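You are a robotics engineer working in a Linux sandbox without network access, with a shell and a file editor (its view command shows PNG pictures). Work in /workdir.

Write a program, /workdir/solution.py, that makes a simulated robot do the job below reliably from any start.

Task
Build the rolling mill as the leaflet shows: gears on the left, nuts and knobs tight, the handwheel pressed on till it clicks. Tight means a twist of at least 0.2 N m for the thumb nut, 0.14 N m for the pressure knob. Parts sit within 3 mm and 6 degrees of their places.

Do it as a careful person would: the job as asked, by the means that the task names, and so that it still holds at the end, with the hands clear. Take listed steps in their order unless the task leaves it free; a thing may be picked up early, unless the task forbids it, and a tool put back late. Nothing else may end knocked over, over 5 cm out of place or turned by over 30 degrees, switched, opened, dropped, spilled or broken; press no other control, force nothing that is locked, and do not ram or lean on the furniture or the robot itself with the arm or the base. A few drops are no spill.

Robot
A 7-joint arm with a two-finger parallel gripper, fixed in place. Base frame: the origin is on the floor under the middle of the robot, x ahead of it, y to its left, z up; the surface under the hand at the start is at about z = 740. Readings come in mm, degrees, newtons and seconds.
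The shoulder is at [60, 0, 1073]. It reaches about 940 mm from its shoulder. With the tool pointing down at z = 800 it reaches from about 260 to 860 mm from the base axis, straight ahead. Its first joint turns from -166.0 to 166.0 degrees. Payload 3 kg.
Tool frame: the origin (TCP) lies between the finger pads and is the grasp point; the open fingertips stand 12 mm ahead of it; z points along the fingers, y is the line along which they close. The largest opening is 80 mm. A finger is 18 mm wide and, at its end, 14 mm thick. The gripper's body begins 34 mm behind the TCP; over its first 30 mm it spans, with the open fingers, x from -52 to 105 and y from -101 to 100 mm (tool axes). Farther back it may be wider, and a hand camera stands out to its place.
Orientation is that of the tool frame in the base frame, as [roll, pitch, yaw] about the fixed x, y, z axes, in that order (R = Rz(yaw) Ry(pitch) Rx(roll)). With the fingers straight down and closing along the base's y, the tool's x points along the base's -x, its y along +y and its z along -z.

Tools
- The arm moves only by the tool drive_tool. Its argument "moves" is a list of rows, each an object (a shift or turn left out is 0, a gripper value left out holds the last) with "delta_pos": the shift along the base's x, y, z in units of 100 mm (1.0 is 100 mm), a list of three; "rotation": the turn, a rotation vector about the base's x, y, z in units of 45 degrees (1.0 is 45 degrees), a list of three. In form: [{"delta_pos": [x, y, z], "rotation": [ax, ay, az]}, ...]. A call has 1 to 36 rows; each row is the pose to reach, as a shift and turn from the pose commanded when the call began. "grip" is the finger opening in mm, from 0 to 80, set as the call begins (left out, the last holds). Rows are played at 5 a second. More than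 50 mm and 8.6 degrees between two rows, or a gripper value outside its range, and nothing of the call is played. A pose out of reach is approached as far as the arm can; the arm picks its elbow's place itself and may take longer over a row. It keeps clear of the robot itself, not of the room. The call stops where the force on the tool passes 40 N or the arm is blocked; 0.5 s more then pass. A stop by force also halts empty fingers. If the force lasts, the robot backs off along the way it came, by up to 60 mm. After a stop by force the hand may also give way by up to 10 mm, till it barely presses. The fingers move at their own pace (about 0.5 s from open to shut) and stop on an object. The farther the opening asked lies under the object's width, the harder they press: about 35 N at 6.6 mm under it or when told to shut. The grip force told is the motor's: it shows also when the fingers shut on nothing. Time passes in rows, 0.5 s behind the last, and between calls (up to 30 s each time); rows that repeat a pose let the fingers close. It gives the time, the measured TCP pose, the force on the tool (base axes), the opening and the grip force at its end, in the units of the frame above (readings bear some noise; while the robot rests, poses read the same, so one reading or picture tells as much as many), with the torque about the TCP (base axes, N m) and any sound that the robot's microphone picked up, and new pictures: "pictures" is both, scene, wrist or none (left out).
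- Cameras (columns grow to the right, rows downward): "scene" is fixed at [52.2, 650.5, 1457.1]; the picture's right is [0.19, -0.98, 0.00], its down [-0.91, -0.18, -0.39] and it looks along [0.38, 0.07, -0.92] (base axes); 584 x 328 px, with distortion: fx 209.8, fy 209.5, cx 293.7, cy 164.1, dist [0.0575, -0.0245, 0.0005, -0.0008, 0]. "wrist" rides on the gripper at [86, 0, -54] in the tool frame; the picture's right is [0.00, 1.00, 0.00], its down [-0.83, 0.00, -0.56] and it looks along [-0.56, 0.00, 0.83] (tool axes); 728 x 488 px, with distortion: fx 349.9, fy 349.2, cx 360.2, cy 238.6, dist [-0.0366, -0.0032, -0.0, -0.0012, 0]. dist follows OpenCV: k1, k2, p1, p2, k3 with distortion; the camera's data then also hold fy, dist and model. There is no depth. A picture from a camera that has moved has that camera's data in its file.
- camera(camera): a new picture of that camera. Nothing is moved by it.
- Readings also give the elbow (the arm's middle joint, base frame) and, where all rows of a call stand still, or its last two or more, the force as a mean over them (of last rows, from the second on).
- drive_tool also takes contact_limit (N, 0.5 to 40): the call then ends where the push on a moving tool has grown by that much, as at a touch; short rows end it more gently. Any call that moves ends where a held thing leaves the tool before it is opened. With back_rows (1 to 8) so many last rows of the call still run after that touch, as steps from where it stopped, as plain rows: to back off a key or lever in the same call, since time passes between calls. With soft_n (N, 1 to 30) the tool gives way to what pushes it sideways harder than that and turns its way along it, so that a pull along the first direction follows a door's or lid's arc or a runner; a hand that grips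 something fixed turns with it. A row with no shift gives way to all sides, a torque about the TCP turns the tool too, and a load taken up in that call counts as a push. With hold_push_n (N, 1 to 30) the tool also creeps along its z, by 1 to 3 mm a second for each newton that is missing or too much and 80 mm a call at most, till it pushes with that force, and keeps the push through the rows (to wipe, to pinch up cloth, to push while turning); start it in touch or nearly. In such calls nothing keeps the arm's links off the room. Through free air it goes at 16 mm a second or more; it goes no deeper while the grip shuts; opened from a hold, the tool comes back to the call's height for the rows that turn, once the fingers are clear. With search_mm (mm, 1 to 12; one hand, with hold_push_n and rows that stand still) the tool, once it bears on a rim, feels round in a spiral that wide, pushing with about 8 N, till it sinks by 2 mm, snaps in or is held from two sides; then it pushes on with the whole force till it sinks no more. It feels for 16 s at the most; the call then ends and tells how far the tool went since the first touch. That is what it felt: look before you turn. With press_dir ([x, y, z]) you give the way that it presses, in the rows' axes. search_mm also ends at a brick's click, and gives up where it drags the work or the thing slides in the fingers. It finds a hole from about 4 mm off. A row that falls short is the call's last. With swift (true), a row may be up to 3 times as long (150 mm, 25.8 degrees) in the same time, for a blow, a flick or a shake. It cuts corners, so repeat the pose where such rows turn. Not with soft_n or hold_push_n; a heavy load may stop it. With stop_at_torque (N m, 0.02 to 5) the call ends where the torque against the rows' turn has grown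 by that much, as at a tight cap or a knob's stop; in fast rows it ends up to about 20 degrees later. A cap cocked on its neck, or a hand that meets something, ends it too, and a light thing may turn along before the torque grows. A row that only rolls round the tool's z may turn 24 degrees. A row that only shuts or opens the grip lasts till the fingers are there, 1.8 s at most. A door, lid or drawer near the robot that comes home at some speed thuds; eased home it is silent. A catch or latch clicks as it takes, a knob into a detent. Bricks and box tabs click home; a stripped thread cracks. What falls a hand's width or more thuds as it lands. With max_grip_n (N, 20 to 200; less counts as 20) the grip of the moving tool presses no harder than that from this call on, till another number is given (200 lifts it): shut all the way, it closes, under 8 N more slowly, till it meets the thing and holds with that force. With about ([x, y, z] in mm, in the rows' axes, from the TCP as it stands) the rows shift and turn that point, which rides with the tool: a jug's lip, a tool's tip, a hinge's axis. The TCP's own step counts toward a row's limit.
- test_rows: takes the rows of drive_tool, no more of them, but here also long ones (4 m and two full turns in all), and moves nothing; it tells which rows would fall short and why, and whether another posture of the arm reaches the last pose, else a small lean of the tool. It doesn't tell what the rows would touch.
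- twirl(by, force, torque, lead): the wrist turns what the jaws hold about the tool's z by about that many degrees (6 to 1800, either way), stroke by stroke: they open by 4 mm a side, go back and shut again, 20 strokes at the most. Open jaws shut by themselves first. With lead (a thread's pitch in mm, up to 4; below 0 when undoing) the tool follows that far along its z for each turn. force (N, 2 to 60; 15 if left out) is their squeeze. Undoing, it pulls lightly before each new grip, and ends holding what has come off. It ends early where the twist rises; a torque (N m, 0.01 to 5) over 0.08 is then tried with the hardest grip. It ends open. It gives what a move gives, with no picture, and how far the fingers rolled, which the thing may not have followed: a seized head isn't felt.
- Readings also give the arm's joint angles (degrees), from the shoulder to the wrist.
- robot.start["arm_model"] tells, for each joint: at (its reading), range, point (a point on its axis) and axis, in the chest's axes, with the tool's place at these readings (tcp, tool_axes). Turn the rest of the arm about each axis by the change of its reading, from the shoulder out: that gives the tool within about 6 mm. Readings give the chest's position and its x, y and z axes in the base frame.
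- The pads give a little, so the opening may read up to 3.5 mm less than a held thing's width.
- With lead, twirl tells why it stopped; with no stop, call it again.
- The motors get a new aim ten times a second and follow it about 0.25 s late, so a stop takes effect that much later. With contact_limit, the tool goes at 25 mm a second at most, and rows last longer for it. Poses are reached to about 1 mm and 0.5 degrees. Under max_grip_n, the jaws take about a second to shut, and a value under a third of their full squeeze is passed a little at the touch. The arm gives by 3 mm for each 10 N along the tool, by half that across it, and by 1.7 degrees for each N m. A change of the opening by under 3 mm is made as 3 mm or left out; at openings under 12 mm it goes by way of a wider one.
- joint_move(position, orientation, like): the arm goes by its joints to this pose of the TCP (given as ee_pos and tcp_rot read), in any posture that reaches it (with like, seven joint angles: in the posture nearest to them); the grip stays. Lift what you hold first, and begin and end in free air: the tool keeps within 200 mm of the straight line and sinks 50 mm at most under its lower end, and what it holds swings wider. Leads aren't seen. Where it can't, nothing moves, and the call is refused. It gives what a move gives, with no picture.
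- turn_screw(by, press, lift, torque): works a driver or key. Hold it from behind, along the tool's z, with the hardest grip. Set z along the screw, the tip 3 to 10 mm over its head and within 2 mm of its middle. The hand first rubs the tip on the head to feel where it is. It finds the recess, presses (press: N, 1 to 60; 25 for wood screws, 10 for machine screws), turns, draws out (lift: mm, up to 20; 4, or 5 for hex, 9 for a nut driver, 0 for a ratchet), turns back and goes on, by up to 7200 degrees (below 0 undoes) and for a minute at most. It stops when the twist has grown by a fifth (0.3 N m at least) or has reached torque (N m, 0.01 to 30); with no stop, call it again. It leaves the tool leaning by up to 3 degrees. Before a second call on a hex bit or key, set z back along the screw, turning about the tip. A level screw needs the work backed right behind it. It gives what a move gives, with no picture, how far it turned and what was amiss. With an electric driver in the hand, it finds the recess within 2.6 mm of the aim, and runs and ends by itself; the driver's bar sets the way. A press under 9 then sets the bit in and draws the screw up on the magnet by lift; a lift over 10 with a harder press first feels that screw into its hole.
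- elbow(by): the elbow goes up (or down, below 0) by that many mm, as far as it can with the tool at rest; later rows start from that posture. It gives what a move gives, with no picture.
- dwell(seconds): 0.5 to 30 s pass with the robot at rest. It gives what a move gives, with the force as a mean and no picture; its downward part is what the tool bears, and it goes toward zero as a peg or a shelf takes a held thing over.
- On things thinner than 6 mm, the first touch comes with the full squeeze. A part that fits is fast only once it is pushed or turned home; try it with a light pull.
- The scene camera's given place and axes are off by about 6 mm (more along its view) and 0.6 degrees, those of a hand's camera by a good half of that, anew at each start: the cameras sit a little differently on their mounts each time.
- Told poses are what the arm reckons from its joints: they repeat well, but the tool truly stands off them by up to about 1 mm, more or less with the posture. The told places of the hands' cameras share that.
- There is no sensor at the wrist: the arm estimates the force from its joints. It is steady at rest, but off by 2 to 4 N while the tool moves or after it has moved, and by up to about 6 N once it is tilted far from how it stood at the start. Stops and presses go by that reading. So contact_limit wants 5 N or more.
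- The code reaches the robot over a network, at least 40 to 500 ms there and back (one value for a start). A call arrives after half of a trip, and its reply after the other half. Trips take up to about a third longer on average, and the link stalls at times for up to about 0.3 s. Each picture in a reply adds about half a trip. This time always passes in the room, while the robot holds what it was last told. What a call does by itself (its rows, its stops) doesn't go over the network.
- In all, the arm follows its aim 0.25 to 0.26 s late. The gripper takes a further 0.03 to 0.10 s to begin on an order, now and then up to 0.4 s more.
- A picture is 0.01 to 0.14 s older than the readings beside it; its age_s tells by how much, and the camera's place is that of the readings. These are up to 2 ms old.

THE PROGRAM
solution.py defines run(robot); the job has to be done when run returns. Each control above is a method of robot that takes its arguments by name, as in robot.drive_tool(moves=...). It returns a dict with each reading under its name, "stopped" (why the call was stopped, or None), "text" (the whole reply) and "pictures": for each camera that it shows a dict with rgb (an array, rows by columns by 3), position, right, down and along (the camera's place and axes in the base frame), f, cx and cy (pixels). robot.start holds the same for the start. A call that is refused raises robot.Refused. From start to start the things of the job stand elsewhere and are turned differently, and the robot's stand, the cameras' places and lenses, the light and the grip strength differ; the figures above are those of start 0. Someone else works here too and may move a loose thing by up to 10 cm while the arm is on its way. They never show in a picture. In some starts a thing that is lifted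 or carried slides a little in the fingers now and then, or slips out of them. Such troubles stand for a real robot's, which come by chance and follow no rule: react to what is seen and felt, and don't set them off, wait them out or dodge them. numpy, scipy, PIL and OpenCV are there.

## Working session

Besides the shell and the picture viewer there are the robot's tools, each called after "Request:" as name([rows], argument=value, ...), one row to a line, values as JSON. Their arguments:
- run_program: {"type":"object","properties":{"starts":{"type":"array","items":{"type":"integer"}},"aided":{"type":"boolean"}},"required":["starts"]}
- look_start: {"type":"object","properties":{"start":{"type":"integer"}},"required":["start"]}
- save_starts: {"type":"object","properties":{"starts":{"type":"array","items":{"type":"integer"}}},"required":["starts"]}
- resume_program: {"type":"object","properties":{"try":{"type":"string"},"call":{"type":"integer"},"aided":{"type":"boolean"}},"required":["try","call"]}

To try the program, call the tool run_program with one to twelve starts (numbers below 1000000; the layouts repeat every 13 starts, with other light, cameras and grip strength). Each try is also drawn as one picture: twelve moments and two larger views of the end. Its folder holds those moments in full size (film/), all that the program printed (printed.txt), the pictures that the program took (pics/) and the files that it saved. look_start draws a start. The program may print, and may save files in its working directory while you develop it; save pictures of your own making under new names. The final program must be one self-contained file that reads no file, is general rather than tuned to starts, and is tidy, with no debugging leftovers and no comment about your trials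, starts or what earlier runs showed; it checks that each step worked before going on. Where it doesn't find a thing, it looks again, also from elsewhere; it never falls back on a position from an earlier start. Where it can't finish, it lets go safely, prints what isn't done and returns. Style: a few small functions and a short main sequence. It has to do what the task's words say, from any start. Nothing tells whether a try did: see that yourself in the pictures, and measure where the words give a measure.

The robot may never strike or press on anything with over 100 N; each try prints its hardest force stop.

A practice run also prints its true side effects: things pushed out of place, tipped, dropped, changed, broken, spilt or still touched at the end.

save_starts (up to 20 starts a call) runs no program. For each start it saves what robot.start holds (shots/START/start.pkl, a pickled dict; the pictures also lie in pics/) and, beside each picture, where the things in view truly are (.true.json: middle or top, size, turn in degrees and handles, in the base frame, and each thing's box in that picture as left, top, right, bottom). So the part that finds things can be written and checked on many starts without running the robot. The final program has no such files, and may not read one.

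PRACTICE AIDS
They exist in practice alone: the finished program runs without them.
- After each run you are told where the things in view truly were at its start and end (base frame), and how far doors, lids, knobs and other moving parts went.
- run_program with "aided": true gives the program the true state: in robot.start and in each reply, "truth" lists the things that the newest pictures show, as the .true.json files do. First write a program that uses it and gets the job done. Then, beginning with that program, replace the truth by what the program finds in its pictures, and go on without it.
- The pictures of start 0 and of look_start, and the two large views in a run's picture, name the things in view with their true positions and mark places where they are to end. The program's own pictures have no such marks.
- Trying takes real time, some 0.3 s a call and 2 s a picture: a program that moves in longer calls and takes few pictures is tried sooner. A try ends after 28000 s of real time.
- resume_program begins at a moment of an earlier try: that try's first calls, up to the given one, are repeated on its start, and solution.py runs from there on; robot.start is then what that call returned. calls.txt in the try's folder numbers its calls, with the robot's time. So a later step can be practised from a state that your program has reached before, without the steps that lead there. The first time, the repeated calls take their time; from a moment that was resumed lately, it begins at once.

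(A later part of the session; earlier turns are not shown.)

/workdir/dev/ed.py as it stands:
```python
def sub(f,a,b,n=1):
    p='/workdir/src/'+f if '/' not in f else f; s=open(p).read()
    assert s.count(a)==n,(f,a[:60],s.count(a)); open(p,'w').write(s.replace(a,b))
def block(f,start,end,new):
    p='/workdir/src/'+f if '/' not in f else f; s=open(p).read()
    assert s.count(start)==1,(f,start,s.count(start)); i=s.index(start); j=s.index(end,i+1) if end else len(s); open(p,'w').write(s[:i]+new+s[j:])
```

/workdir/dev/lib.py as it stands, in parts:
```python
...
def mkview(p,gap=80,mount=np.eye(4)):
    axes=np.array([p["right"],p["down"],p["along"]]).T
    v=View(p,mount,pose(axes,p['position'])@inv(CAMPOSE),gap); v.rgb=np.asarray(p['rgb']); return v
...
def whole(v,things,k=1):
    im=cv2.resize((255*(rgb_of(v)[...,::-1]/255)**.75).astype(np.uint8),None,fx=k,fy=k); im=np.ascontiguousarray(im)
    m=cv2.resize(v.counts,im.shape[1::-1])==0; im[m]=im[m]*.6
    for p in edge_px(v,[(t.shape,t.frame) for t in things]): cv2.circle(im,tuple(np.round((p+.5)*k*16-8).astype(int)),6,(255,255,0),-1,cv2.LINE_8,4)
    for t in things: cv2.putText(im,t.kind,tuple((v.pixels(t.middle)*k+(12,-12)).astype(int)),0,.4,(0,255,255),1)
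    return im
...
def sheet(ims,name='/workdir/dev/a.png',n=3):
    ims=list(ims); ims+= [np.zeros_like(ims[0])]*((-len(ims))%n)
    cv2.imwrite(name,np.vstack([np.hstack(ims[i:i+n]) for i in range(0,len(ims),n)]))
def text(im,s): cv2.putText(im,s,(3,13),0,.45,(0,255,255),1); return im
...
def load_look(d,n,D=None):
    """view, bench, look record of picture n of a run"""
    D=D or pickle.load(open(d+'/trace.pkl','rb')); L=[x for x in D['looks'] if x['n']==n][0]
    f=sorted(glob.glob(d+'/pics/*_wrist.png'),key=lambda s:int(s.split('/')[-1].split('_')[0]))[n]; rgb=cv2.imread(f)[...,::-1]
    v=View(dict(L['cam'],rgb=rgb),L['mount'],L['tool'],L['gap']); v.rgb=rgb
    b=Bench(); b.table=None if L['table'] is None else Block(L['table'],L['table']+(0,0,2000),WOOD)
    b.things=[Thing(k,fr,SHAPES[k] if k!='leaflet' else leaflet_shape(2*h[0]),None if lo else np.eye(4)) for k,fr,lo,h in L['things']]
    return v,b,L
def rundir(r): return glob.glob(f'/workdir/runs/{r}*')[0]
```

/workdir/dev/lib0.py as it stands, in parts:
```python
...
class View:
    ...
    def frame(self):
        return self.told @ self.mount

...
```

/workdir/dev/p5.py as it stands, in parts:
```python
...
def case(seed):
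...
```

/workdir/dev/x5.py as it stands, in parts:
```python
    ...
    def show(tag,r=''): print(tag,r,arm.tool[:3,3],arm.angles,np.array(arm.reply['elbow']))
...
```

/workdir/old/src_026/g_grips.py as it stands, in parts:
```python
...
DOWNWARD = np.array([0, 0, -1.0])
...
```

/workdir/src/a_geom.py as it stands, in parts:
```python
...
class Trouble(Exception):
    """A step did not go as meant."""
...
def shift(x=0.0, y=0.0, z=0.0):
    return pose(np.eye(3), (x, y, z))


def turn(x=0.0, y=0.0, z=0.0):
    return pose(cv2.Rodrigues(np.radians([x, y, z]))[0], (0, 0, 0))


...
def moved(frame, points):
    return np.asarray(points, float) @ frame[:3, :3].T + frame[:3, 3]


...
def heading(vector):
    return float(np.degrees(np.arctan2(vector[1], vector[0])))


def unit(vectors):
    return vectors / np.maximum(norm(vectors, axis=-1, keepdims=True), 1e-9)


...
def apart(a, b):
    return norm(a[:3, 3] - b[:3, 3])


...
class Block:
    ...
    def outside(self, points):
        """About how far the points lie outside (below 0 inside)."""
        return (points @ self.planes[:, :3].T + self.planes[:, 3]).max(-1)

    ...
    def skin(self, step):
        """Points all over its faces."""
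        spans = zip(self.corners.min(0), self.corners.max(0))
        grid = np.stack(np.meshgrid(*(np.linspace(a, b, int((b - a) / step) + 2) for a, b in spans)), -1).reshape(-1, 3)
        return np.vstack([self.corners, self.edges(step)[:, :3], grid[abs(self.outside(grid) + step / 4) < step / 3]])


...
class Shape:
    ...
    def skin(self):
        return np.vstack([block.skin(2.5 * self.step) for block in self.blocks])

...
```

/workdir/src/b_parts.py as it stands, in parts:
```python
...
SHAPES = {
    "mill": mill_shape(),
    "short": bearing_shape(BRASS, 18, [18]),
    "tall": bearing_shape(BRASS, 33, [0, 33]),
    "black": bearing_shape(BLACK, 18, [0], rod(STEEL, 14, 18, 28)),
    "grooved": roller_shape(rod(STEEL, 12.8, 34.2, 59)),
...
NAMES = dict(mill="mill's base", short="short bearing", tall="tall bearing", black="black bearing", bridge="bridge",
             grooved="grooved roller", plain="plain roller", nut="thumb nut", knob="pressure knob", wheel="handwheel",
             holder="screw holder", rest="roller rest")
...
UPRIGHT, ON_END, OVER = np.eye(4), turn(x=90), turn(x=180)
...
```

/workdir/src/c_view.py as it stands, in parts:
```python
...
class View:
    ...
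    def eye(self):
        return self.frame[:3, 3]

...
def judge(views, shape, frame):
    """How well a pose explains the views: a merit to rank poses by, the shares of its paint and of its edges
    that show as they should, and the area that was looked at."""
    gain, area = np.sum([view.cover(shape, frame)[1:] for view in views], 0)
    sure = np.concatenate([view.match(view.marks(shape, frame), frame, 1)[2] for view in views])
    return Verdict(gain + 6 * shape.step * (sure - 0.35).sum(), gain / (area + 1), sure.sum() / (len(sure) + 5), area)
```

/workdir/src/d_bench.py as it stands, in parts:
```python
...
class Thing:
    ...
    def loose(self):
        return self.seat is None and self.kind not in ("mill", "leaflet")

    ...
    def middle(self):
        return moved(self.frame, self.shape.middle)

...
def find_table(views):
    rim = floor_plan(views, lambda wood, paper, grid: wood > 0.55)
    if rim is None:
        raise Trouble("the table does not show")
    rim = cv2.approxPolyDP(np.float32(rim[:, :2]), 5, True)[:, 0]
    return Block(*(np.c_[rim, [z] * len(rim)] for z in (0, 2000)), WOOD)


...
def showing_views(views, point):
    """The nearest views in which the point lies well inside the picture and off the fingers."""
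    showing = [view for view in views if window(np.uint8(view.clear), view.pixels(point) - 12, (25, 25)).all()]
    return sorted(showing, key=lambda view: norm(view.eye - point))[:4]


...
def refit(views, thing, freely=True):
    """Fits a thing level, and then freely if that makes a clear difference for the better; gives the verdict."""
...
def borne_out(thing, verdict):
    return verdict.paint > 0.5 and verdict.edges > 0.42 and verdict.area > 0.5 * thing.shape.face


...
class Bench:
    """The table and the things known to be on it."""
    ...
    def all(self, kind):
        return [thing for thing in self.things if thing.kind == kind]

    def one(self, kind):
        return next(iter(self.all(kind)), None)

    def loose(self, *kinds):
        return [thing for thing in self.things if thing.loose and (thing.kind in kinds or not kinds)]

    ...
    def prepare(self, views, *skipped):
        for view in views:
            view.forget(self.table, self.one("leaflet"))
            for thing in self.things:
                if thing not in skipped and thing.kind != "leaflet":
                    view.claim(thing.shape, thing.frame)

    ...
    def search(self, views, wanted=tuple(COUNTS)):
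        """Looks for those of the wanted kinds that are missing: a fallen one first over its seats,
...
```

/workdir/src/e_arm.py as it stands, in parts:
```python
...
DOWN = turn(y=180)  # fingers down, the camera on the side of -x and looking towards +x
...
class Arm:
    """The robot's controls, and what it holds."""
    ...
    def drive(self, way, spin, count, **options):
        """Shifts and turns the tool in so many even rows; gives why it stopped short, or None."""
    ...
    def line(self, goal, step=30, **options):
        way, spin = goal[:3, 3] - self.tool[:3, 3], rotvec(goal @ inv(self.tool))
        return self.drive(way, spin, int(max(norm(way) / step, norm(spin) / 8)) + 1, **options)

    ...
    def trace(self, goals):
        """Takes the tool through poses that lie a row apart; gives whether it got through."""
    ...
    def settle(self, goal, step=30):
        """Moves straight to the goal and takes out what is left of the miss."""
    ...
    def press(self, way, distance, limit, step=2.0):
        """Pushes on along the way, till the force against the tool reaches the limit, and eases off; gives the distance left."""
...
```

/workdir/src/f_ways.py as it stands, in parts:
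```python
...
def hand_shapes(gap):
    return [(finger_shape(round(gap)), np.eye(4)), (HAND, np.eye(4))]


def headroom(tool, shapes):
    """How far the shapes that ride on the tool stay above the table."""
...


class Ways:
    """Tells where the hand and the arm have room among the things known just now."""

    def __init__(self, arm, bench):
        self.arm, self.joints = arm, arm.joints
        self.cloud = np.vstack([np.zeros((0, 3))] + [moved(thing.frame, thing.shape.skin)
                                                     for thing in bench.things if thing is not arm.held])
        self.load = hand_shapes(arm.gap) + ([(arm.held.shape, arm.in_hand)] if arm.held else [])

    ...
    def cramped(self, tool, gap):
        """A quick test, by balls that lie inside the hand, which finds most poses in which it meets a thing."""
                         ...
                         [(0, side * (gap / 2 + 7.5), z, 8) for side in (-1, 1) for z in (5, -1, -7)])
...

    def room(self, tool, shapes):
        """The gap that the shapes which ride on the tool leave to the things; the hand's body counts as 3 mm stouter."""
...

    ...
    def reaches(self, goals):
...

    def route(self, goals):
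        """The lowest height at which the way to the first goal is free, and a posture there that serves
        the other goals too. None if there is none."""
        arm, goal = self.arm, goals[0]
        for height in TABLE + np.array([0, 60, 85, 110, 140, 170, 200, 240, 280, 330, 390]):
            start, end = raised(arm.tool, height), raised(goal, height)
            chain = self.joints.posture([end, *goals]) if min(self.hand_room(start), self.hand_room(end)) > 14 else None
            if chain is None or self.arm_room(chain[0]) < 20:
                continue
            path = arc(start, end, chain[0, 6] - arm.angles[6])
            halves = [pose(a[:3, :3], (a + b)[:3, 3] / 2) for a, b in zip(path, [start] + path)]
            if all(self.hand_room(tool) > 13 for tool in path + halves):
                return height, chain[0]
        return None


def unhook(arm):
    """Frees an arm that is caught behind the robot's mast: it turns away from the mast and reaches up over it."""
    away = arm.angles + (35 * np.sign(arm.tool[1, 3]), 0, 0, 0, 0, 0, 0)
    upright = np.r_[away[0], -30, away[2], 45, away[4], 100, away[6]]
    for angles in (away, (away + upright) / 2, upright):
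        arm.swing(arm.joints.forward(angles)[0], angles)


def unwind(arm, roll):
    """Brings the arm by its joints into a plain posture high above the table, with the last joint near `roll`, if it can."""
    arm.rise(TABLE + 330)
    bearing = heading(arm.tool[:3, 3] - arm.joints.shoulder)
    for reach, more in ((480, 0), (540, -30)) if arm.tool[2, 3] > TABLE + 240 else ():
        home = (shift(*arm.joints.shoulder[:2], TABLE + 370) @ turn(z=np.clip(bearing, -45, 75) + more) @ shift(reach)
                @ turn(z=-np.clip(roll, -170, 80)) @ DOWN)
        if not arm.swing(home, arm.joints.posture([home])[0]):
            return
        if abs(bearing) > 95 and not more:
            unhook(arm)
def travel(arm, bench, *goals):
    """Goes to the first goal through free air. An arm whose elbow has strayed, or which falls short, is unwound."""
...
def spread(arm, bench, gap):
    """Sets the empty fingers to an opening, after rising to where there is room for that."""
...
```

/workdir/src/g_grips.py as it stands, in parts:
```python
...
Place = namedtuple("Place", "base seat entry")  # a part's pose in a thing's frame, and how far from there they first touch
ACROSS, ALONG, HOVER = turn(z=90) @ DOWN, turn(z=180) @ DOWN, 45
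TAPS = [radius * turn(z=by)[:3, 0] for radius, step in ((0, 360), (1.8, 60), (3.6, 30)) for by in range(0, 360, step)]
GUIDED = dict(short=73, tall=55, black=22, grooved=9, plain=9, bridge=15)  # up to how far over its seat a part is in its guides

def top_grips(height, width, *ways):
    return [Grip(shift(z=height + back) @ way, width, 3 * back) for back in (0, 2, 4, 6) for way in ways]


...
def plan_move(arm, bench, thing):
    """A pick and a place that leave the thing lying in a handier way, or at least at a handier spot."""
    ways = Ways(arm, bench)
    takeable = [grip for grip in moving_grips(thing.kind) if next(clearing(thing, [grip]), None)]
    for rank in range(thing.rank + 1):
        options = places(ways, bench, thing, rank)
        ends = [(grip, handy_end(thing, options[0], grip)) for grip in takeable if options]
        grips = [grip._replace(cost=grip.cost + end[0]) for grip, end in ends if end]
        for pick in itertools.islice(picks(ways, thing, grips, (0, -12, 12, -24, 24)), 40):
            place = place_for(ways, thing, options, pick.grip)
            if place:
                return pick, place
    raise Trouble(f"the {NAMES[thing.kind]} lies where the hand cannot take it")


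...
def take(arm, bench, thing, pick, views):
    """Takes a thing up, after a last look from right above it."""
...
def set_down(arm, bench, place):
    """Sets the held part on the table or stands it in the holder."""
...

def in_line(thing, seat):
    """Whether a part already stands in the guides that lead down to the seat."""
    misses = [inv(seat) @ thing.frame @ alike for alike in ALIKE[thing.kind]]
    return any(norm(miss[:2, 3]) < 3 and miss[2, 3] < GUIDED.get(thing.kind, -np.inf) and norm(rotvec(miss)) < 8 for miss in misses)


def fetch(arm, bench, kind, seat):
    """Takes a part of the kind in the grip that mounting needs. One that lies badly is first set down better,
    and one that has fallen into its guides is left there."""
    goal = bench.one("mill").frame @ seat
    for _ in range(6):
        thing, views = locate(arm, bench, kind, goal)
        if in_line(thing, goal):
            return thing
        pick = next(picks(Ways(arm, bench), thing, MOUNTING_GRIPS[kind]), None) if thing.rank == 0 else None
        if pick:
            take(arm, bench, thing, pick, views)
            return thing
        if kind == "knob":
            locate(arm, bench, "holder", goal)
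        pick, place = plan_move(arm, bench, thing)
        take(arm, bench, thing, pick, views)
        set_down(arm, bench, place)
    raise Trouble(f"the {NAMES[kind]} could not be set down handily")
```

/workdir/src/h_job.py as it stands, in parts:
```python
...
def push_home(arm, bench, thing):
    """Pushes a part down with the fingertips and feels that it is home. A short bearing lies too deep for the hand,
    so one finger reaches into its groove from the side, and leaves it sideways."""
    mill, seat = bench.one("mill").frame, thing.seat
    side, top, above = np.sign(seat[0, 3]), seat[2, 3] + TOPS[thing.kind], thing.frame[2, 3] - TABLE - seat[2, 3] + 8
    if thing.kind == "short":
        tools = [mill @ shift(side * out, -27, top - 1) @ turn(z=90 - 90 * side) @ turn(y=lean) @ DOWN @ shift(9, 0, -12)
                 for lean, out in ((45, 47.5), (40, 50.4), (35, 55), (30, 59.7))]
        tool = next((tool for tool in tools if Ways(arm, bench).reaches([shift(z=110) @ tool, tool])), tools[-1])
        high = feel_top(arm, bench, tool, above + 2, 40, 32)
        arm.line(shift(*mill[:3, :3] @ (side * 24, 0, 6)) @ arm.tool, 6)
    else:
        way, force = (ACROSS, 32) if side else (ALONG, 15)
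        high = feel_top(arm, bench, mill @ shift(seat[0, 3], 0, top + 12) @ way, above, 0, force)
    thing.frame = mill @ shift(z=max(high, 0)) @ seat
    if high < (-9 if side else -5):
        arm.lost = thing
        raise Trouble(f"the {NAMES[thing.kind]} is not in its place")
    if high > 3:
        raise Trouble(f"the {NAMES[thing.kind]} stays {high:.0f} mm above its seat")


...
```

```bash
cd /workdir; export OMP_NUM_THREADS=1; cat >> dev/lib.py <<'E'
import json
def run_views(d,lo=1,hi=10**9,gap=80):
    out=[]
    for f in sorted(glob.glob(d+'/pics/*_wrist.png'),key=lambda s:int(s.split('/')[-1].split('_')[0])):
        n=int(f.split('/')[-1].split('_')[0])
        if lo<=n<=hi:
            v=mkview(dict(json.load(open(f[:-3]+'json')),rgb=cv2.imread(f)[...,::-1]),gap); v.n=n; out.append(v)
    return out
E
cat > dev/m1.py <<'E'
exec(open('dev/lib.py').read())
d=rundir('050_start86'); allv=run_views(d,1,90); print([v.n for v in allv])
_ex=explain
def explain(views,rivals,fallen):
    r=_ex(views,rivals,fallen); sv=showing_views(views,np.median([t.middle for t in rivals],0)) if rivals else []
    print('  rivals',len(rivals),'views',[v.n for v in sv],[(t.middle.round().tolist(),round(heading(t.frame[:,0])),np.round(judge(sv,t.shape,t.frame),2).tolist()) for t in rivals[:2] if sv],'->',r and r.middle); return r
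for vs in (allv[:4],allv[:10]):
    b=Bench(); b.table=find_table(vs); print(b.table.low[:,:2].tolist()); b.search(vs,['mill'])
ims=[text(cv2.resize(whole(v,[Thing('mill',shift(580,165,740)@turn(z=-90),SHAPES['mill'])]),None,fx=.6,fy=.6),str(v.n)) for v in allv[:9]]
sheet(ims)
E
timeout 500 python3 dev/m1.py | cut -c1-260
```

```text
[5, 8, 10, 13, 17, 20, 22, 25, 27, 30, 36, 38, 41, 43, 47, 50, 52, 55, 57, 60, 66, 68, 70, 73, 77, 79, 82, 84, 86, 89]
[[325.0, 785.0], [320.0, 85.0], [330.0, -205.0], [445.0, -330.0], [930.0, -335.0], [995.0, -75.0], [960.0, 480.0], [685.0, 795.0]]
  rivals 3 views [10, 13, 8] [([577.0, 169.0, 807.0], -90, [38193.78, 0.78, 0.39, 45643.37]), ([577.0, 169.0, 807.0], 90, [35016.15, 0.75, 0.36, 45663.03])] -> None
  rivals 0 views [] [] -> None
  rivals 0 views [] [] -> None
  rivals 3 views [10, 13, 8] [([575.0, 168.0, 807.0], -89, [37192.3, 0.78, 0.38, 45289.12]), ([575.0, 168.0, 807.0], 91, [34187.61, 0.75, 0.35, 45363.89])] -> None
  rivals 3 views [10, 13, 8] [([577.0, 169.0, 807.0], -91, [38015.51, 0.78, 0.38, 45795.93]), ([578.0, 169.0, 807.0], 89, [34090.15, 0.74, 0.35, 45976.69])] -> None
[[335.0, -345.0], [945.0, -340.0], [995.0, -335.0], [1005.0, -325.0], [1015.0, -10.0], [970.0, 665.0], [965.0, 685.0], [905.0, 770.0], [840.0, 790.0], [325.0, 790.0], [315.0, 780.0], [315.0, 310.0]]
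  rivals 3 views [10, 25, 13, 8] [([578.0, 170.0, 807.0], -91, [53965.98, 0.8, 0.41, 60582.21]), ([579.0, 170.0, 807.0], 89, [49615.4, 0.76, 0.39, 60750.0])] -> None
  rivals 0 views [] [] -> None
  rivals 0 views [] [] -> None
  rivals 0 views [] [] -> None
  rivals 3 views [10, 25, 13, 8] [([577.0, 169.0, 807.0], -90, [53845.31, 0.81, 0.41, 60484.48]), ([577.0, 169.0, 807.0], 90, [48615.95, 0.77, 0.38, 60607.35])] -> None
  rivals 3 views [10, 25, 13, 8] [([578.0, 170.0, 807.0], -91, [54120.01, 0.8, 0.42, 60716.77]), ([579.0, 169.0, 807.0], 90, [50935.8, 0.76, 0.41, 60811.59])] -> None
  rivals 0 views [] [] -> None
  rivals 3 views [10, 25, 13, 8] [([578.0, 171.0, 804.0], -91, [54242.3, 0.81, 0.41, 60657.79]), ([579.0, 171.0, 804.0], 89, [50012.02, 0.76, 0.39, 61114.44])] -> None
  rivals 3 views [10, 25, 13, 8] [([578.0, 170.0, 807.0], -91, [54132.45, 0.8, 0.42, 60680.74]), ([579.0, 170.0, 807.0], 90, [50936.89, 0.76, 0.41, 60841.08])] -> None
  rivals 0 views [] [] -> None
  rivals 3 views [10, 25, 13, 8] [([578.0, 170.0, 807.0], -91, [54334.96, 0.8, 0.42, 60700.11]), ([570.0, 176.0, 807.0], 17, [20291.13, 0.54, 0.22, 56073.23])] -> None
  rivals 2 views [13, 27, 10, 30] [([640.0, -84.0, 807.0], -19, [-12845.04, -0.01, 0.19, 55620.55]), ([638.0, -85.0, 807.0], 161, [-15074.58, -0.04, 0.18, 55491.29])] -> None
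```

View /workdir/dev/a.png

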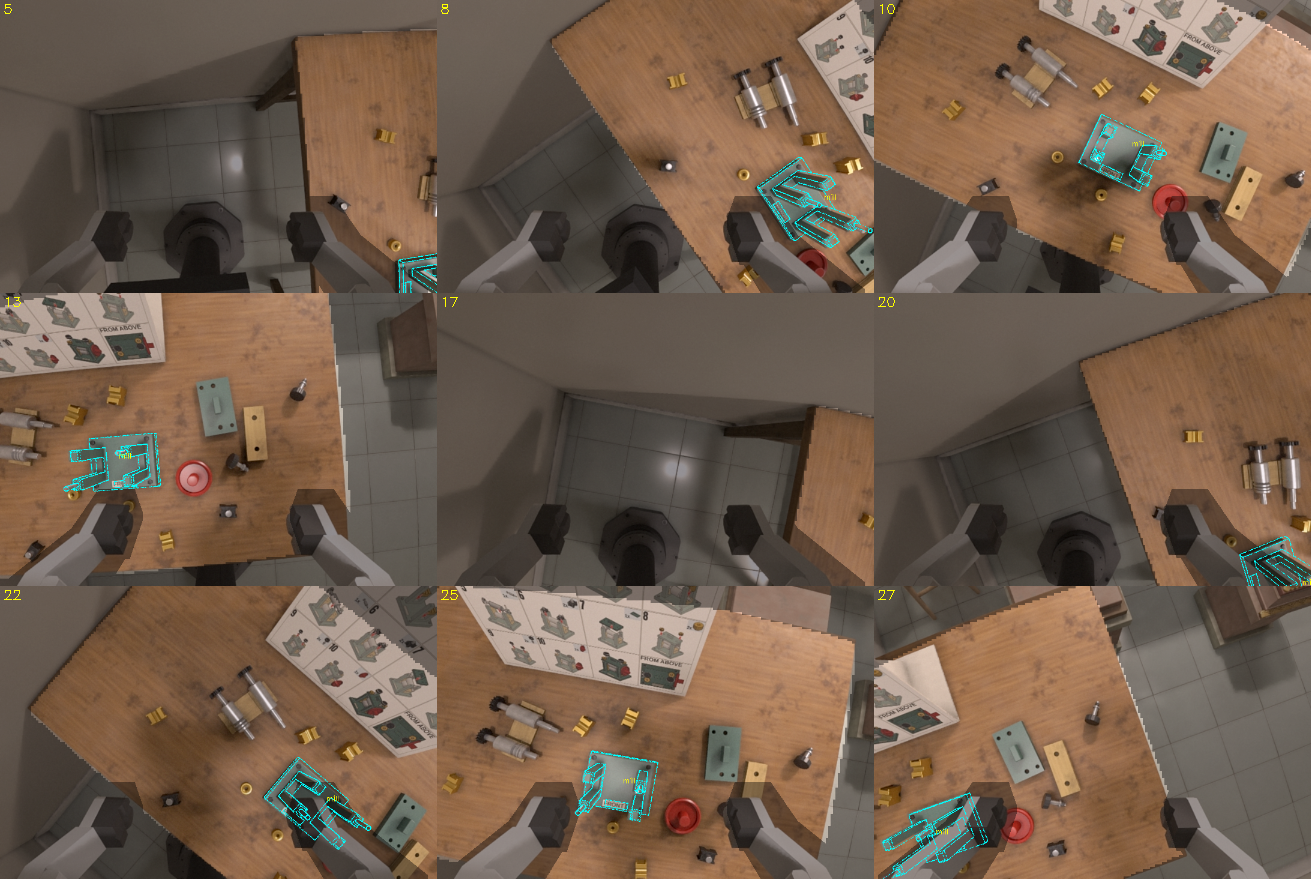

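```bash
cd /workdir; export OMP_NUM_THREADS=1; sed -n 199,215p src/c_view.py; grep -n -A10 '"mill": Shape' src/b_parts.py; cat > dev/m2.py <<'E'
exec(open('dev/lib.py').read())
def borne_out(thing,v): return v.paint>.5 and v.edges>.25 and v.area>.5*thing.shape.face
for d in sorted(glob.glob('runs/050_*')+glob.glob('runs/044_start[78]*')+glob.glob('runs/041_start6*')):
    vs=run_views(d,1,20)[:4]; b=Bench(); b.table=find_table(vs); b.search(vs,['mill']); m=b.one('mill')
    if not m: print(d[-2:],'none'); continue
    b.prepare(vs,m); sv=showing_views(vs,m.middle); v=judge(sv,m.shape,m.frame)
    t=Thing('mill',m.frame@turn(z=180),m.shape); w=refit(sv,t)
    print(d[-2:],m.frame[:3,3].round(),round(heading(m.frame[:,0])),len(sv),f'p{v.paint:.2f} e{v.edges:.2f} flip {w.merit/v.merit:.2f}',flush=True)
E
timeout 570 python3 dev/m2.py
```

```text
def judge(views, shape, frame):
    """How well a pose explains the views: a merit to rank poses by, the shares of its paint and of its edges
    that show as they should, and the area that was looked at."""
    gain, area = np.sum([view.cover(shape, frame)[1:] for view in views], 0)
    sure = np.concatenate([view.match(view.marks(shape, frame), frame, 1)[2] for view in views])
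    return Verdict(gain + 6 * shape.step * (sure - 0.35).sum(), gain / (area + 1), sure.sum() / (len(sure) + 5), area)
62 [583. 268. 735.] -90 3 p0.78 e0.58 flip 0.91
63 [528. 416. 740.] -90 3 p0.81 e0.55 flip 0.92
64 [531. 166. 740.] -90 1 p0.87 e0.65 flip 0.89
65 [223. 597. 740.] -45 2 p0.86 e0.64 flip 0.90
66 [364. 592. 740.] -45 3 p0.85 e0.61 flip 0.91
67 [259. 562. 740.] -45 3 p0.84 e0.66 flip 0.89
68 [294. 603. 731.] -45 2 p0.89 e0.71 flip 0.91
69 [366. 605. 745.] -46 3 p0.83 e0.47 flip 0.93
70 [258. 561. 736.] -45 3 p0.88 e0.69 flip 0.91
72 [259. 565. 740.] -45 3 p0.85 e0.66 flip 0.90
73 [580. 167. 737.] -90 3 p0.80 e0.75 flip 0.92
74 [578. 316. 740.] -90 3 p0.77 e0.57 flip 0.90
75 [578. 265. 737.] -90 3 p0.76 e0.65 flip 0.92
76 [531. 416. 735.] -90 3 p0.76 e0.75 flip 0.91
77 [530. 161. 740.] -90 1 p0.87 e0.65 flip 0.89
78 [220. 599. 740.] -45 2 p0.91 e0.60 flip 0.91
79 [364. 598. 732.] -45 3 p0.83 e0.65 flip 0.92
80 [262. 564. 744.] -45 2 p0.85 e0.57 flip 0.91
81 [292. 598. 740.] -45 2 p0.85 e0.60 flip 0.91
46 [257. 559. 745.] -45 3 p0.83 e0.59 flip 0.90
82 [362. 596. 740.] -45 3 p0.84 e0.64 flip 0.92
83 [258. 564. 740.] -45 3 p0.84 e0.54 flip 0.91
84 [223. 599. 733.] -45 2 p0.90 e0.69 flip 0.91
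85 [255. 563. 745.] -45 3 p0.84 e0.59 flip 0.91
86 [577. 169. 740.] -90 3 p0.78 e0.39 flip 0.92
87 [584. 314. 737.] -89 3 p0.79 e0.50 flip 0.91
88 [582. 264. 740.] -90 3 p0.84 e0.57 flip 0.91
89 [526. 413. 740.] -90 3 p0.82 e0.62 flip 0.91
90 [535. 167. 737.] -90 2 p0.87 e0.57 flip 0.92
91 [223. 592. 736.] -45 2 p0.90 e0.66 flip 0.91
92 [362. 598. 740.] -45 3 p0.86 e0.57 flip 0.92
```

```bash
cd /workdir; export OMP_NUM_THREADS=1; cat > /tmp/e.py <<'E'
exec(open('/workdir/dev/ed.py').read())
sub('d_bench.py','''    return verdict.paint > 0.5 and verdict.edges > 0.42 and verdict.area > 0.5 * thing.shape.face
''','''    """Whether a thing's paint and edges show. The mill is sought before the camera is trued, so its edges fit less well."""
    edges = 0.28 if thing.kind == "mill" else 0.42
    return verdict.paint > 0.5 and verdict.edges > edges and verdict.area > 0.5 * thing.shape.face
''')
E
python3 /tmp/e.py; sed -n 1,58p src/b_parts.py; sed -n 76,111p src/b_parts.py; timeout 500 python3 dev/p5.py 0 110 > /tmp/p5.txt; wc -l /tmp/p5.txt; grep FAIL /tmp/p5.txt
```

```text
# ---------------------------------------------------------------- the mill and its parts
# The mill's frame: origin under the middle of its plate, x to the right, y to the back, z up.

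TABLE = 740.0
SIDE, POST_Y, SILL, POST_TOP, STUD_TOP = 47.5, 26.5, 26.0, 105.5, 134.0
WOOD, BRASS, BLACK, STEEL, RED, GREEN, PINE, PAPER = range(8)
LYING = turn(y=90)


def mill_shape():
    blocks = [box(GREEN, 150, 119.5, 0, 12), box(PAPER, 50, 14.5, 12, 12.5, 0, -48.2)]
    for x in (-SIDE, SIDE):
        blocks += [box(GREEN, 18, 2 * POST_Y, 12, SILL - 2, x), rod(STEEL, 7.6, POST_TOP, STUD_TOP, x, POST_Y * np.sign(x))]
        for y in (-POST_Y, POST_Y):
            blocks += [box(GREEN, 18, 20, 12, POST_TOP - 3, x, y), box(GREEN, 18, 20, POST_TOP - 3, POST_TOP, x, y, 2.8)]
    return Shape(blocks, step=3)


def bearing_shape(paint, height, grooves, *more):
    blocks = [box(paint, 25, 32, 0, height), *(box(paint, 2.8, 40, 0, height, x) for x in (-11.1, 11.1)), *more]
    return Shape(blocks, [rod(paint, 14, -12.5, 12.5).at(shift(z=z) @ LYING) for z in grooves], step=1.5)


def roller_shape(*shaft):
    blocks = [rod(STEEL, 32, -32.2, 32.2), rod(STEEL, 32, 32.2, 34.2, taper=2), rod(STEEL, 32, -32.2, -34.2, taper=2),
              rod(BLACK, 35.5, -72, -63.4), rod(STEEL, 12.8, -63.4, -34.2), *shaft]
    return Shape(block.at(LYING) for block in blocks)


SHAPES = {
    "mill": mill_shape(),
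    "short": bearing_shape(BRASS, 18, [18]),
    "tall": bearing_shape(BRASS, 33, [0, 33]),
    "black": bearing_shape(BLACK, 18, [0], rod(STEEL, 14, 18, 28)),
    "grooved": roller_shape(rod(STEEL, 12.8, 34.2, 59)),
    "plain": roller_shape(rod(STEEL, 12.8, 34.2, 66), rod(STEEL, 9.6, 66, 83.5)),
    "bridge": Shape([box(GREEN, 124, 73, 0, 12), box(GREEN, 35.5, 13, 12, 31.5)],
                    [rod(BLACK, d, 0, 12, s * SIDE, s * y) for s in (-1, 1) for d, y in ((9, POST_Y), (10.4, 0))]),
    "nut": Shape([rod(BRASS, 24.8, 3, 14.3), rod(BRASS, 16, 0, 3)], [rod(BRASS, 7.5, 0, 14.3)], step=1.5),
    "knob": Shape([rod(BLACK, 32.6, -12.6, 0), rod(STEEL, 10, -36, -12.6), rod(STEEL, 16, -39, -36),
                   rod(STEEL, 9.2, -46, -39), rod(STEEL, 9.2, -46, -51.2, taper=1)], step=1.5),
    "wheel": Shape([rod(RED, 82.5, 3, 9.5), *(rod(RED, 82.5, *span, taper=3) for span in ((3, 0), (9.5, 12.5))), rod(RED, 23.6, 12.5, 35.6)]),
    "holder": Shape([box(PINE, 45, 120, 0, 16)], [rod(BLACK, 11.3, 0, 16, 0, y) for y in (-35, 35)]),
    "rest": Shape([box(PINE, 56, 130, 0, 7.6)]),
}
NAMES = dict(mill="mill's base", short="short bearing", tall="tall bearing", black="black bearing", bridge="bridge",
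             grooved="grooved roller", plain="plain roller", nut="thumb nut", knob="pressure knob", wheel="handwheel",
             holder="screw holder", rest="roller rest")
COUNTS = Counter(mill=1, short=2, tall=2, black=2, grooved=1, plain=1, bridge=1, nut=2, knob=2, wheel=1, holder=1, rest=1)
LOOKALIKES = [(["mill"], [GREEN]), (["bridge"], [GREEN]), (["wheel"], [RED]), (["grooved", "plain"], [STEEL, BLACK]),
              (["holder", "rest"], [PINE]), (["short", "tall", "nut"], [BRASS]), (["black", "knob"], [STEEL, BLACK])]


def leaflet_shape(width):
    """A tent; the origin lies at the middle of its front foot."""
    return Shape([Block(*([(x, 0, 0), (x, 193, 270), (x, 386, 0)] for x in (-width / 2, width / 2)), PAPER)], step=5)

# The ways that each kind can lie, the handiest first, and after how many degrees each way looks the same again.
UPRIGHT, ON_END, OVER = np.eye(4), turn(x=90), turn(x=180)
BEARING_RESTS = [(UPRIGHT, 180), (ON_END, 360), (LYING, 360), (OVER, 180)]
ROLLER_RESTS = [(UPRIGHT, 360), (turn(y=-14), 360), (turn(y=14), 360)]
RESTS = {
    "mill": [(UPRIGHT, 360)], "holder": [(UPRIGHT, 180)], "rest": [(UPRIGHT, 180)], "bridge": [(UPRIGHT, 180)],
    "grooved": ROLLER_RESTS, "plain": ROLLER_RESTS, "short": BEARING_RESTS, "tall": BEARING_RESTS[:3], "black": BEARING_RESTS,
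    "nut": [(UPRIGHT, 1), (LYING, 360), (OVER, 1)],
    "knob": [(UPRIGHT, 1), (turn(y=72), 360), (turn(y=95), 360), (OVER, 1)],
    "wheel": [(UPRIGHT, 1), (LYING, 360), (turn(y=141), 360)],
}
PROPPED = dict(grooved=6.0, plain=6.0, knob=4.3)  # how high the rest and the holder carry an upright part

# The turns that leave each kind as it was.
HALF_TURNS, SPINS = [UPRIGHT, turn(z=180)], [turn(z=by) for by in range(0, 360, 15)]
ROLLS = [turn(x=by) for by in range(0, 360, 4)]
ALIKE = dict(short=HALF_TURNS, black=HALF_TURNS, bridge=HALF_TURNS, nut=SPINS, knob=SPINS, wheel=SPINS,
             tall=HALF_TURNS + [shift(z=33) @ OVER @ half for half in HALF_TURNS], grooved=ROLLS, plain=ROLLS)


# ---------------------------------------------------------------- the leaflet's steps

def pair(kind, z, y=0.0):
    return [(kind, shift(side * SIDE, side * y, z)) for side in (1, -1)]


STEPS = [*pair("short", SILL), ("grooved", shift(z=44)), *pair("tall", 44), ("plain", shift(z=77)), *pair("black", 77.5),
         ("bridge", shift(z=106)), *pair("nut", 117.5, POST_Y), *pair("knob", 156.5), ("wheel", shift(65, 0, 77) @ LYING @ turn(z=180))]

# From how far before its seat a part is pushed, how near it must get while held, with what force,
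# and how low the hand may go for that (in the mill's frame).
Fitting = namedtuple("Fitting", "entry near force lowest", defaults=[0])
FITTINGS = dict(short=Fitting(79.5, 60, 35, 89), tall=Fitting(61.5, 40, 35, 89), black=Fitting(28, 20, 35, 107),
                grooved=Fitting(88, 2.8, 30), plain=Fitting(55, 2.8, 30), bridge=Fitting(28, 2.8, 35),
                nut=Fitting(16.5, 11.5, 7), knob=Fitting(12.7, 16, 7), wheel=Fitting(18.5, 2.8, 33))
110 /tmp/p5.txt
4 47 13 wheel 1 [ 78. -32.]  FAIL 7s
10 47 13 wheel 1 [ 99. -26.]  FAIL 7s
13 50 12 knob 2 [20. 50.] plate FAIL 15s
15 50 9 nut 1 [-19.  33.] plate FAIL 7s
32 48 2 grooved 0 [  9. -29.] plate FAIL 8s
44 47 1 short 1 [-2. 33.] plate FAIL 8s
56 43 10 nut 2 [-12. -12.] plate FAIL 19s
61 43 5 plain 0 [-54.  56.] plate FAIL 6s
69 40 8 bridge 0 [ 18. 115.]  FAIL 7s
75 45 2 grooved 0 [17. 20.] plate FAIL 8s
81 40 6 black 0 [ 3. 54.] plate FAIL 6s
82 47 13 wheel 1 [100.   8.]  FAIL 7s
85 47 0 short 1 [11. -4.] plate FAIL 13s
94 40 3 tall 2 [26. 53.] plate FAIL 11s
95 44 7 black 1 [ -9. -29.] plate FAIL 5s
97 41 9 nut 1 [  8. -24.] plate FAIL 8s
102 43 2 grooved 0 [ -9. -34.] plate FAIL 7s
```

```bash
cd /workdir; export OMP_NUM_THREADS=1; cat > dev/g1.py <<'E'
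exec(open('dev/p5.py').read().split("if __name__")[0])
def plan_drag(arm,bench,thing,why):
    mill=bench.one('mill').frame; skin=moved(thing.frame,thing.shape.skin)
    others=copy.copy(bench); others.things=[t for t in bench.things if t is not thing]; ways=Ways(arm,others)
    top=skin[skin[:,2]>skin[:,2].max()-2]; opts=[]
    for by in range(0,360,15):
        bearing=heading(mill[:,0])+by; way=turn(z=bearing)[:3,0]
        if min(ways.room(shift(*way*d,)@shift(z=3)@thing.frame,[(thing.shape,np.eye(4))]) for d in (15,30,45,60))<-1: why['blocked']+=1; continue
        for lean in (0,15,30,45,55,65,72,78):
            for part in (0,.7):
                spot=top.mean(0)+way*part*((top-top.mean(0))@way).max()
                opts.append((lean+20*part,shift(*spot)@turn(z=bearing)@turn(y=lean)@DOWN@shift(9,0,-12),way,by,lean))
    for _,tool,way,by,lean in sorted(opts,key=lambda o:o[0]):
        poses=[shift(*way*d)@shift(z=z)@tool for d in (0,30,60) for z in (0,8)]
        sh=hand_shapes(0)
        if any(ways.cramped(p,0) for p in poses) or headroom(tool,sh)<2 or min(ways.room(p,sh) for p in poses)<1: why['hand']+=1; continue
        if ways.reaches([shift(z=45)@poses[-1],poses[-1],tool]): return by,lean
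        why['reach']+=1
import copy
for seed in (13,15,32,44,56,61,69,75,81,85,94,95,97,102,4,10):
    d,step,arm,b,t,p,on=case(seed); why=Counter(); print(seed,t.kind,t.rank,p.round(),plan_drag(arm,b,t,why),dict(why))
d=rundir('044_start77'); D=pickle.load(open(d+'/trace.pkl','rb')); v,b,L=load_look(d,62,D)
class R: start=D['start']
arm=Arm(R); M=b.one('mill').frame; th=min(b.loose('short'),key=lambda t:apart(t.frame,M)); why=Counter(); print(77,plan_drag(arm,b,th,why),dict(why),arm.joints.limits.tolist())
E
timeout 500 python3 dev/g1.py
```

```text
Traceback (most recent call last):
  File "/workdir/dev/g1.py", line 1, in <module>
    exec(open('dev/p5.py').read().split("if __name__")[0])
    ~~~~^^^^^^^^^^^^^^^^^^^^^^^^^^^^^^^^^^^^^^^^^^^^^^^^^^
  File "<string>", line 3, in <module>
IndexError: list index out of range
```

```bash
cd /workdir; export OMP_NUM_THREADS=1; timeout 500 python3 dev/g1.py 0
```

```text
13 knob 2 [20. 50.] (45, 78) {'blocked': 14, 'hand': 147, 'reach': 4}
15 nut 1 [-19.  33.] None {'blocked': 16, 'hand': 127, 'reach': 1}
32 grooved 0 [  9. -29.] (285, 15) {'blocked': 21, 'hand': 11}
44 short 1 [-2. 33.] (90, 30) {'blocked': 12, 'hand': 64}
56 nut 2 [-12. -12.] None {'blocked': 15, 'hand': 144}
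61 plain 0 [-54.  56.] (180, 15) {'blocked': 12, 'hand': 31, 'reach': 3}
69 bridge 0 [ 18. 115.] (0, 72) {'blocked': 13, 'hand': 150, 'reach': 4}
75 grooved 0 [17. 20.] None {'blocked': 18, 'hand': 88, 'reach': 8}
81 black 0 [ 3. 54.] None {'blocked': 12, 'hand': 179, 'reach': 13}
85 short 1 [11. -4.] (270, 78) {'blocked': 16, 'hand': 102}
94 tall 2 [26. 53.] (15, 45) {'blocked': 13, 'hand': 77, 'reach': 11}
95 black 1 [ -9. -29.] (270, 30) {'blocked': 15, 'hand': 49}
97 nut 1 [  8. -24.] (270, 55) {'blocked': 16, 'hand': 60}
102 grooved 0 [ -9. -34.] (270, 0) {'blocked': 19, 'hand': 6}
4 wheel 1 [ 78. -32.] (0, 15) {'blocked': 11, 'hand': 26}
10 wheel 1 [ 99. -26.] (0, 15) {'blocked': 10, 'hand': 28}
77 (270, 45) {'blocked': 17, 'hand': 59} [[-164.0, 164.0], [-99.0, 99.0], [-164.0, 164.0], [6.0, 174.0], [-164.0, 164.0], [-33.0, 179.0], [-209.0, 119.0]]
```

```bash
cd /workdir; export OMP_NUM_THREADS=1; cat > /tmp/e.py <<'E'
exec(open('/workdir/dev/ed.py').read())
sub('f_ways.py','''    def __init__(self, arm, bench):
        self.arm, self.joints = arm, arm.joints
        self.cloud = np.vstack([np.zeros((0, 3))] + [moved(thing.frame, thing.shape.skin)
                                                     for thing in bench.things if thing is not arm.held])
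''','''    def __init__(self, arm, bench, ignored=None):
        self.arm, self.joints = arm, arm.joints
        self.cloud = np.vstack([np.zeros((0, 3))] + [moved(thing.frame, thing.shape.skin)
                                                     for thing in bench.things if thing not in (arm.held, ignored)])
''')
sub('g_grips.py','''lying in a handier way, or at least at a handier spot."""''','''lying in a handier way, or at least at a handier spot; or None."""''')
sub('g_grips.py','''    raise Trouble(f"the {NAMES[thing.kind]} lies where the hand cannot take it")
''','''    return None


def plan_drag(arm, bench, thing):
    """A pose in which the shut fingertips bear on a thing's top, and a level way along which they can draw it into the open."""
    ways, skin, options = Ways(arm, bench, thing), moved(thing.frame, thing.shape.skin), []
    top = skin[skin[:, 2] > skin[:, 2].max() - 2]
    for bearing in heading(bench.one("mill").frame[:, 0]) + np.arange(0, 360, 15):
        way = DRAG * turn(z=bearing)[:3, 0]
        rooms = [ways.room(shift(*way * part) @ shift(z=3) @ thing.frame, [(thing.shape, UPRIGHT)]) for part in (0.25, 0.5, 0.75, 1)]
        if min(rooms) > -1 and bench.table.outside(thing.middle + way) < -50:
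            rim = 0.7 * unit(way) * ((top - top.mean(0)) @ unit(way)).max()
            options += [(lean + 20 * out - rooms[-1], shift(*top.mean(0) + out * rim) @ turn(z=bearing) @ leaning(lean), way)
                        for lean in (0, 15, 30, 45, 55, 65, 72, 78) for out in (0, 1)]
    for _, tool, way in sorted(options, key=lambda option: option[0]):
        poses, shapes = [shift(*way * part) @ shift(z=z) @ tool for part in (1, 0.5, 0) for z in (8, 0)], hand_shapes(0)
        if (headroom(tool, shapes) > 2 and all(ways.room(each, shapes) > 2 for each in poses)
                and ways.reaches([shift(z=HOVER) @ poses[0], poses[0], tool])):
            return tool, way
    raise Trouble(f"the {NAMES[thing.kind]} lies where the hand cannot take it")
''')
sub('g_grips.py','''ACROSS, ALONG, HOVER = turn(z=90) @ DOWN, turn(z=180) @ DOWN, 45
''','''ACROSS, ALONG, HOVER, DRAG = turn(z=90) @ DOWN, turn(z=180) @ DOWN, 45, 70
''')
sub('g_grips.py','''def top_grips(''','''def leaning(lean):
    """The tool's pose that leans towards +x, with the lower edge of its fingertips at the origin."""
    return turn(y=lean) @ DOWN @ shift(9, 0, -12)


def top_grips(''')
sub('h_job.py','turn(z=90 - 90 * side) @ turn(y=lean) @ DOWN @ shift(9, 0, -12)','turn(z=90 - 90 * side) @ leaning(lean)')
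sub('g_grips.py','''def in_line(thing, seat):''','''def drag_out(arm, bench, thing):
    """Draws a part that the fingers cannot get round into the open, under the fingertips."""
    tool, way = plan_drag(arm, bench, thing)
    over = shift(z=8) @ tool
    spread(arm, bench, 0)
    travel(arm, bench, shift(*way) @ over, over)
    arm.settle(over, 8)
    arm.lost = thing
    arm.press(DOWNWARD, 12, 7)
    arm.drive(way, np.zeros(3), 18, hold_push_n=10, press_dir=DOWNWARD.tolist())
    thing.frame = shift(*way) @ thing.frame
    arm.line(shift(*way / 4) @ shift(z=20) @ arm.tool, 8)


def in_line(thing, seat):''')
sub('g_grips.py','''        pick, place = plan_move(arm, bench, thing)
        take(arm, bench, thing, pick, views)
        set_down(arm, bench, place)
''','''        plan = plan_move(arm, bench, thing)
        if not plan:
            drag_out(arm, bench, thing)
            raise Trouble(f"the {NAMES[kind]} had to be drawn into the open")
        take(arm, bench, thing, plan[0], views)
        set_down(arm, bench, plan[1])
''')
E
python3 /tmp/e.py; sed -n 1,200p dev/trace.py | cut -c1-220; grep -n 'STEP\|slipped' runs/044_start77/log.txt | head; sed -n 338,366p runs/044_start77/log.txt | cut -c1-130
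```

```text
# ---- dev trace (not part of the final program)
import pickle, time, os, functools
np.set_printoptions(precision=1, suppress=True, linewidth=200)
_KINDS={'short bearing':'short','tall bearing':'tall','black bearing':'black','grooved roller':'grooved','plain roller':'plain','mill bridge':'bridge','thumb nut':'nut','pressure knob':'knob','red handwheel':'wheel','scr
class _T: arm=None; bench=None; calls=0; pics=0; truth=None; looks=[]; snaps=[]; f=None; depth=0; start=None
def _log(*a):
    if _T.f is None: _T.f=open('log.txt','w')
    print(' '*_T.depth+' '.join(str(x) for x in a),file=_T.f,flush=True)
def _M():
    m=_T.bench and _T.bench.one('mill'); return m.frame if m else np.eye(4)
def _state(b): return [(t.kind,t.frame.copy(),t.loose,t.shape.half) for t in b.things]
def _cmp(t):
    ts=[x for x in (_T.truth or []) if _KINDS.get(x['name'])==t.kind]
    if not ts: return ''
    x=min(ts,key=lambda x:norm(x['centre']-t.middle)); return f"err{(t.middle-x['centre'])@_M()[:3,:3]} tilt {angle(t.frame[:3,2],(0,0,1)):.0f}/{x['tilt']}"
def _d(t): return 'None' if t is None else f"{t.kind}{moved(inv(_M()),t.middle)} r{t.rank} {_cmp(t)}"
_call=Arm.call
def _c(self,control,**k):
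    _T.calls+=1
    try: return _call(self,control,**k)
    finally:
        r=self.reply; o={a:(round(b,2) if isinstance(b,float) else b) for a,b in k.items() if a in('grip','contact_limit','stop_at_torque','search_mm','hold_push_n')}
        _log(f". {_T.calls} {r['time_s']:.0f}s {control[0]}{len(k.get('moves',''))}",o or '',(inv(_M())@self.tool)[:3,3],f"t{askew(self.tool,DOWN):.0f} F",self.force,'g',self.gap,"q"+",".join(f"{a:.0f}" for a in self.ang
Arm.call=_c
_swing=Arm.swing
def _s(self,*a):
    _T.calls+=1; r=_swing(self,*a); _log(f". {_T.calls} {self.reply['time_s']:.0f}s j",(inv(_M())@self.tool)[:3,3],"q"+",".join(f"{a:.0f}" for a in self.angles),r or ''); return r
Arm.swing=_s
def _look(self):
    _T.calls+=1; _T.pics+=1; r=self.robot.camera(camera='wrist'); _T.truth=r.get('truth'); p=r['pictures']['wrist']
    _T.looks.append(dict(n=_T.pics,call=_T.calls,cam={k:v for k,v in p.items() if k!='rgb'},mount=self.mount,tool=self.tool,gap=self.gap,truth=_T.truth,things=_state(_T.bench),table=_T.bench.table and _T.bench.table.low,
    _log(f". {_T.calls} pic {_T.pics}"); return View(p,self.mount,self.tool,self.gap)
Arm.look=_look
def _wrap(name,before=None,after=None,cls=None):
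    f=getattr(cls,name) if cls else globals()[name]
    @functools.wraps(f)
    def g(*a,**k):
        _log('>',name,before(*a,**k) if before else ''); _T.depth+=1; t=time.process_time()
        try: r=f(*a,**k)
        except Trouble as e: _T.depth-=1; _log('!',name,e); raise
        _T.depth-=1; _log('<',name,after(r,*a,**k) if after else '',f'cpu{time.process_time()-t:.1f}'); return r
    setattr(cls,name,g) if cls else globals().__setitem__(name,g)
def _snap(arm,bench,kind,seat):
    if _T.snaps and _T.snaps[-1]['seat'] is seat: return kind+' again'
    _T.snaps.append(dict(call=_T.calls,kind=kind,seat=seat,things=_state(bench),table=bench.table.low,mount=arm.mount)); _dump(); return f'{kind} {seat[:3,3]} STEP {len(_T.snaps)-1} at call {_T.calls}'
def _dump(): pickle.dump(dict(looks=_T.looks,snaps=_T.snaps,start=_T.start),open('trace.pkl','wb'))
def _inhand(arm,*a):
    h=inv(arm.in_hand); return f"tcp in part {h[:3,3]} pivot {askew(h,DOWN):.1f} {_cmp(arm.held)}"
def _checked(r,arm,bench,view):
    v=judge([view],arm.held.shape,arm.held.frame); m=bench.one('mill'); bench.prepare([view],m); f=inv(m.frame)@fit([view],m.shape,m.frame,LEVEL)
    return f"{_inhand(arm)} p{v.paint:.2f} e{v.edges:.2f} mill refit {f[:2,3]} {heading(f[:,0]):.1f}"
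_wrap('find_mill',after=lambda r,a,b:f"{_M()[:3,3]}")
_wrap('true_camera',after=lambda r,a,b,v:f"{_M()[:3,3]} {heading(_M()[:,0]):.2f} mount {a.mount[:3,3]} {rotvec(a.mount).round(2).tolist()}")
_wrap('survey',after=lambda r,a,b,*x,**k:f"missing {b.missing()}")
_wrap('locate',lambda a,b,k,n:k,lambda r,*a:_d(r[0]))
_wrap('review',lambda s,v,t:_d(t),lambda r,*a:_d(r),Bench)
_wrap('update',None,lambda r,s,v:f"missing {s.missing()}",Bench)
_wrap('plan_move',after=lambda r,*a:f"to {(inv(_M())@seat_of(r[1]))[:3,3]} {'holder' if r[1].base else ''}")
_wrap('take',lambda a,b,t,p,v:f"w{p.grip.width} open {p.opening} skew {p.skew} cost {p.grip.cost:.0f}",lambda r,a,*x:_inhand(a))
_wrap('check_hold',None,_checked)
_wrap('unwind'); _wrap('set_down'); _wrap('recover'); _wrap('tighten'); _wrap('push_home')
_wrap('insert',after=lambda r,a,b,p:f"left {(inv(seat_of(p))@a.held.frame)[:3,3]}"); _wrap('enter',after=lambda r,a,b,p:f"left {(inv(seat_of(p))@a.held.frame)[:3,3]}")
_wrap('feel_top',after=lambda r,*a:f"high {r:.1f}")
_wrap('mount',_snap)
_run=run
RESUME=globals().get('RESUME')
def run(robot):
    ia,ib=Arm.__init__,Bench.__init__
    if RESUME:
        D=pickle.load(open(RESUME[0],'rb')); S=D['snaps'][RESUME[1]]
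        for k in ('arm_model','chest axes','chest position'): robot.start.setdefault(k,D['start'][k])
    _T.start={k:v for k,v in robot.start.items() if k!='pictures'}
    def a(s,*x): ia(s,*x); _T.arm=s
    def b(s): ib(s); _T.bench=s
    Arm.__init__,Bench.__init__=a,b
    try:
        if not RESUME: return _run(robot)
        arm,bench=Arm(robot),Bench(); arm.mount=S['mount']; bench.table=Block(S['table'],S['table']+(0,0,2000),WOOD); _T.calls=S['call']
        bench.things=[Thing(k,fr,SHAPES[k] if k!='leaflet' else leaflet_shape(2*h[0]),None if lo else np.eye(4)) for k,fr,lo,h in S['things']]
        _T.snaps=D['snaps'][:RESUME[1]]
        for step in STEPS[RESUME[1]:RESUME[2]]: persist(arm,bench,lambda:mount(arm,bench,*step),'x')
        withdraw(arm,bench)
    finally:
        _dump(); print(f"calls {_T.calls} pics {_T.pics} cpu {time.process_time():.0f} t {_T.arm.reply['time_s']:.0f}")
55:> mount short [47.5  0.  26. ] STEP 0 at call 44
113:> mount short [-47.5  -0.   26. ] STEP 1 at call 82
177:  ! enter the short bearing slipped out of the fingers
178: ! insert the short bearing slipped out of the fingers
179:! mount the short bearing slipped out of the fingers
  > review short[-12.6 -12.3  21.7] r0 
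  < review short[-12.7 -12.2  21.8] r0  cpu2.3
  > update 
  < update missing [] cpu0.2
 < locate short[-12.7 -12.2  21.8] r0  cpu3.7
 > plan_move 
 ! plan_move the short bearing lies where the hand cannot take it
! mount the short bearing lies where the hand cannot take it
> recover 
 . 190 662s d3  [ 14.2 -82.9 250.4] t3 F [1.  0.9 1.2] g 80.0 q69,-22,-48,147,-21,53,16  
< recover  cpu0.0
> mount short again
 > locate short
  . 191 666s d14  [ 12.5  -2.2 142.1] t2 F [0.8 1.2 2.3] g 80.0 q75,16,-55,138,21,34,-107  
  . 192 pic 57
  . 193 671s d20  [-43.  -81.2 219. ] t2 F [-0.3  0.7  2.9] g 80.0 q130,33,-103,143,42,55,21  
  . 194 pic 58
  > unwind 
   . 195 672s d5  [-42.8 -81.4 329.8] t2 F [0.3 1.3 1.9] g 80.0 q138,39,-120,135,37,73,23  
   . 196 677s j [-61.2 -46.6 370.4] q28,-13,-0,127,0,66,-0 
  < unwind  cpu0.0
  . 197 679s d6  [ 14.1 -81.7 218.6] t2 F [0.  1.1 1.4] g 80.0 q24,-12,-3,150,-1,44,0  
  . 198 pic 59
  > review short[-12.7 -12.2  21.8] r0 
  < review short[-12.8 -12.3  21.8] r0  cpu2.3
  > update 
  < update missing [] cpu0.2
 < locate short[-12.8 -12.3  21.8] r0  cpu3.7
 > plan_move 
```

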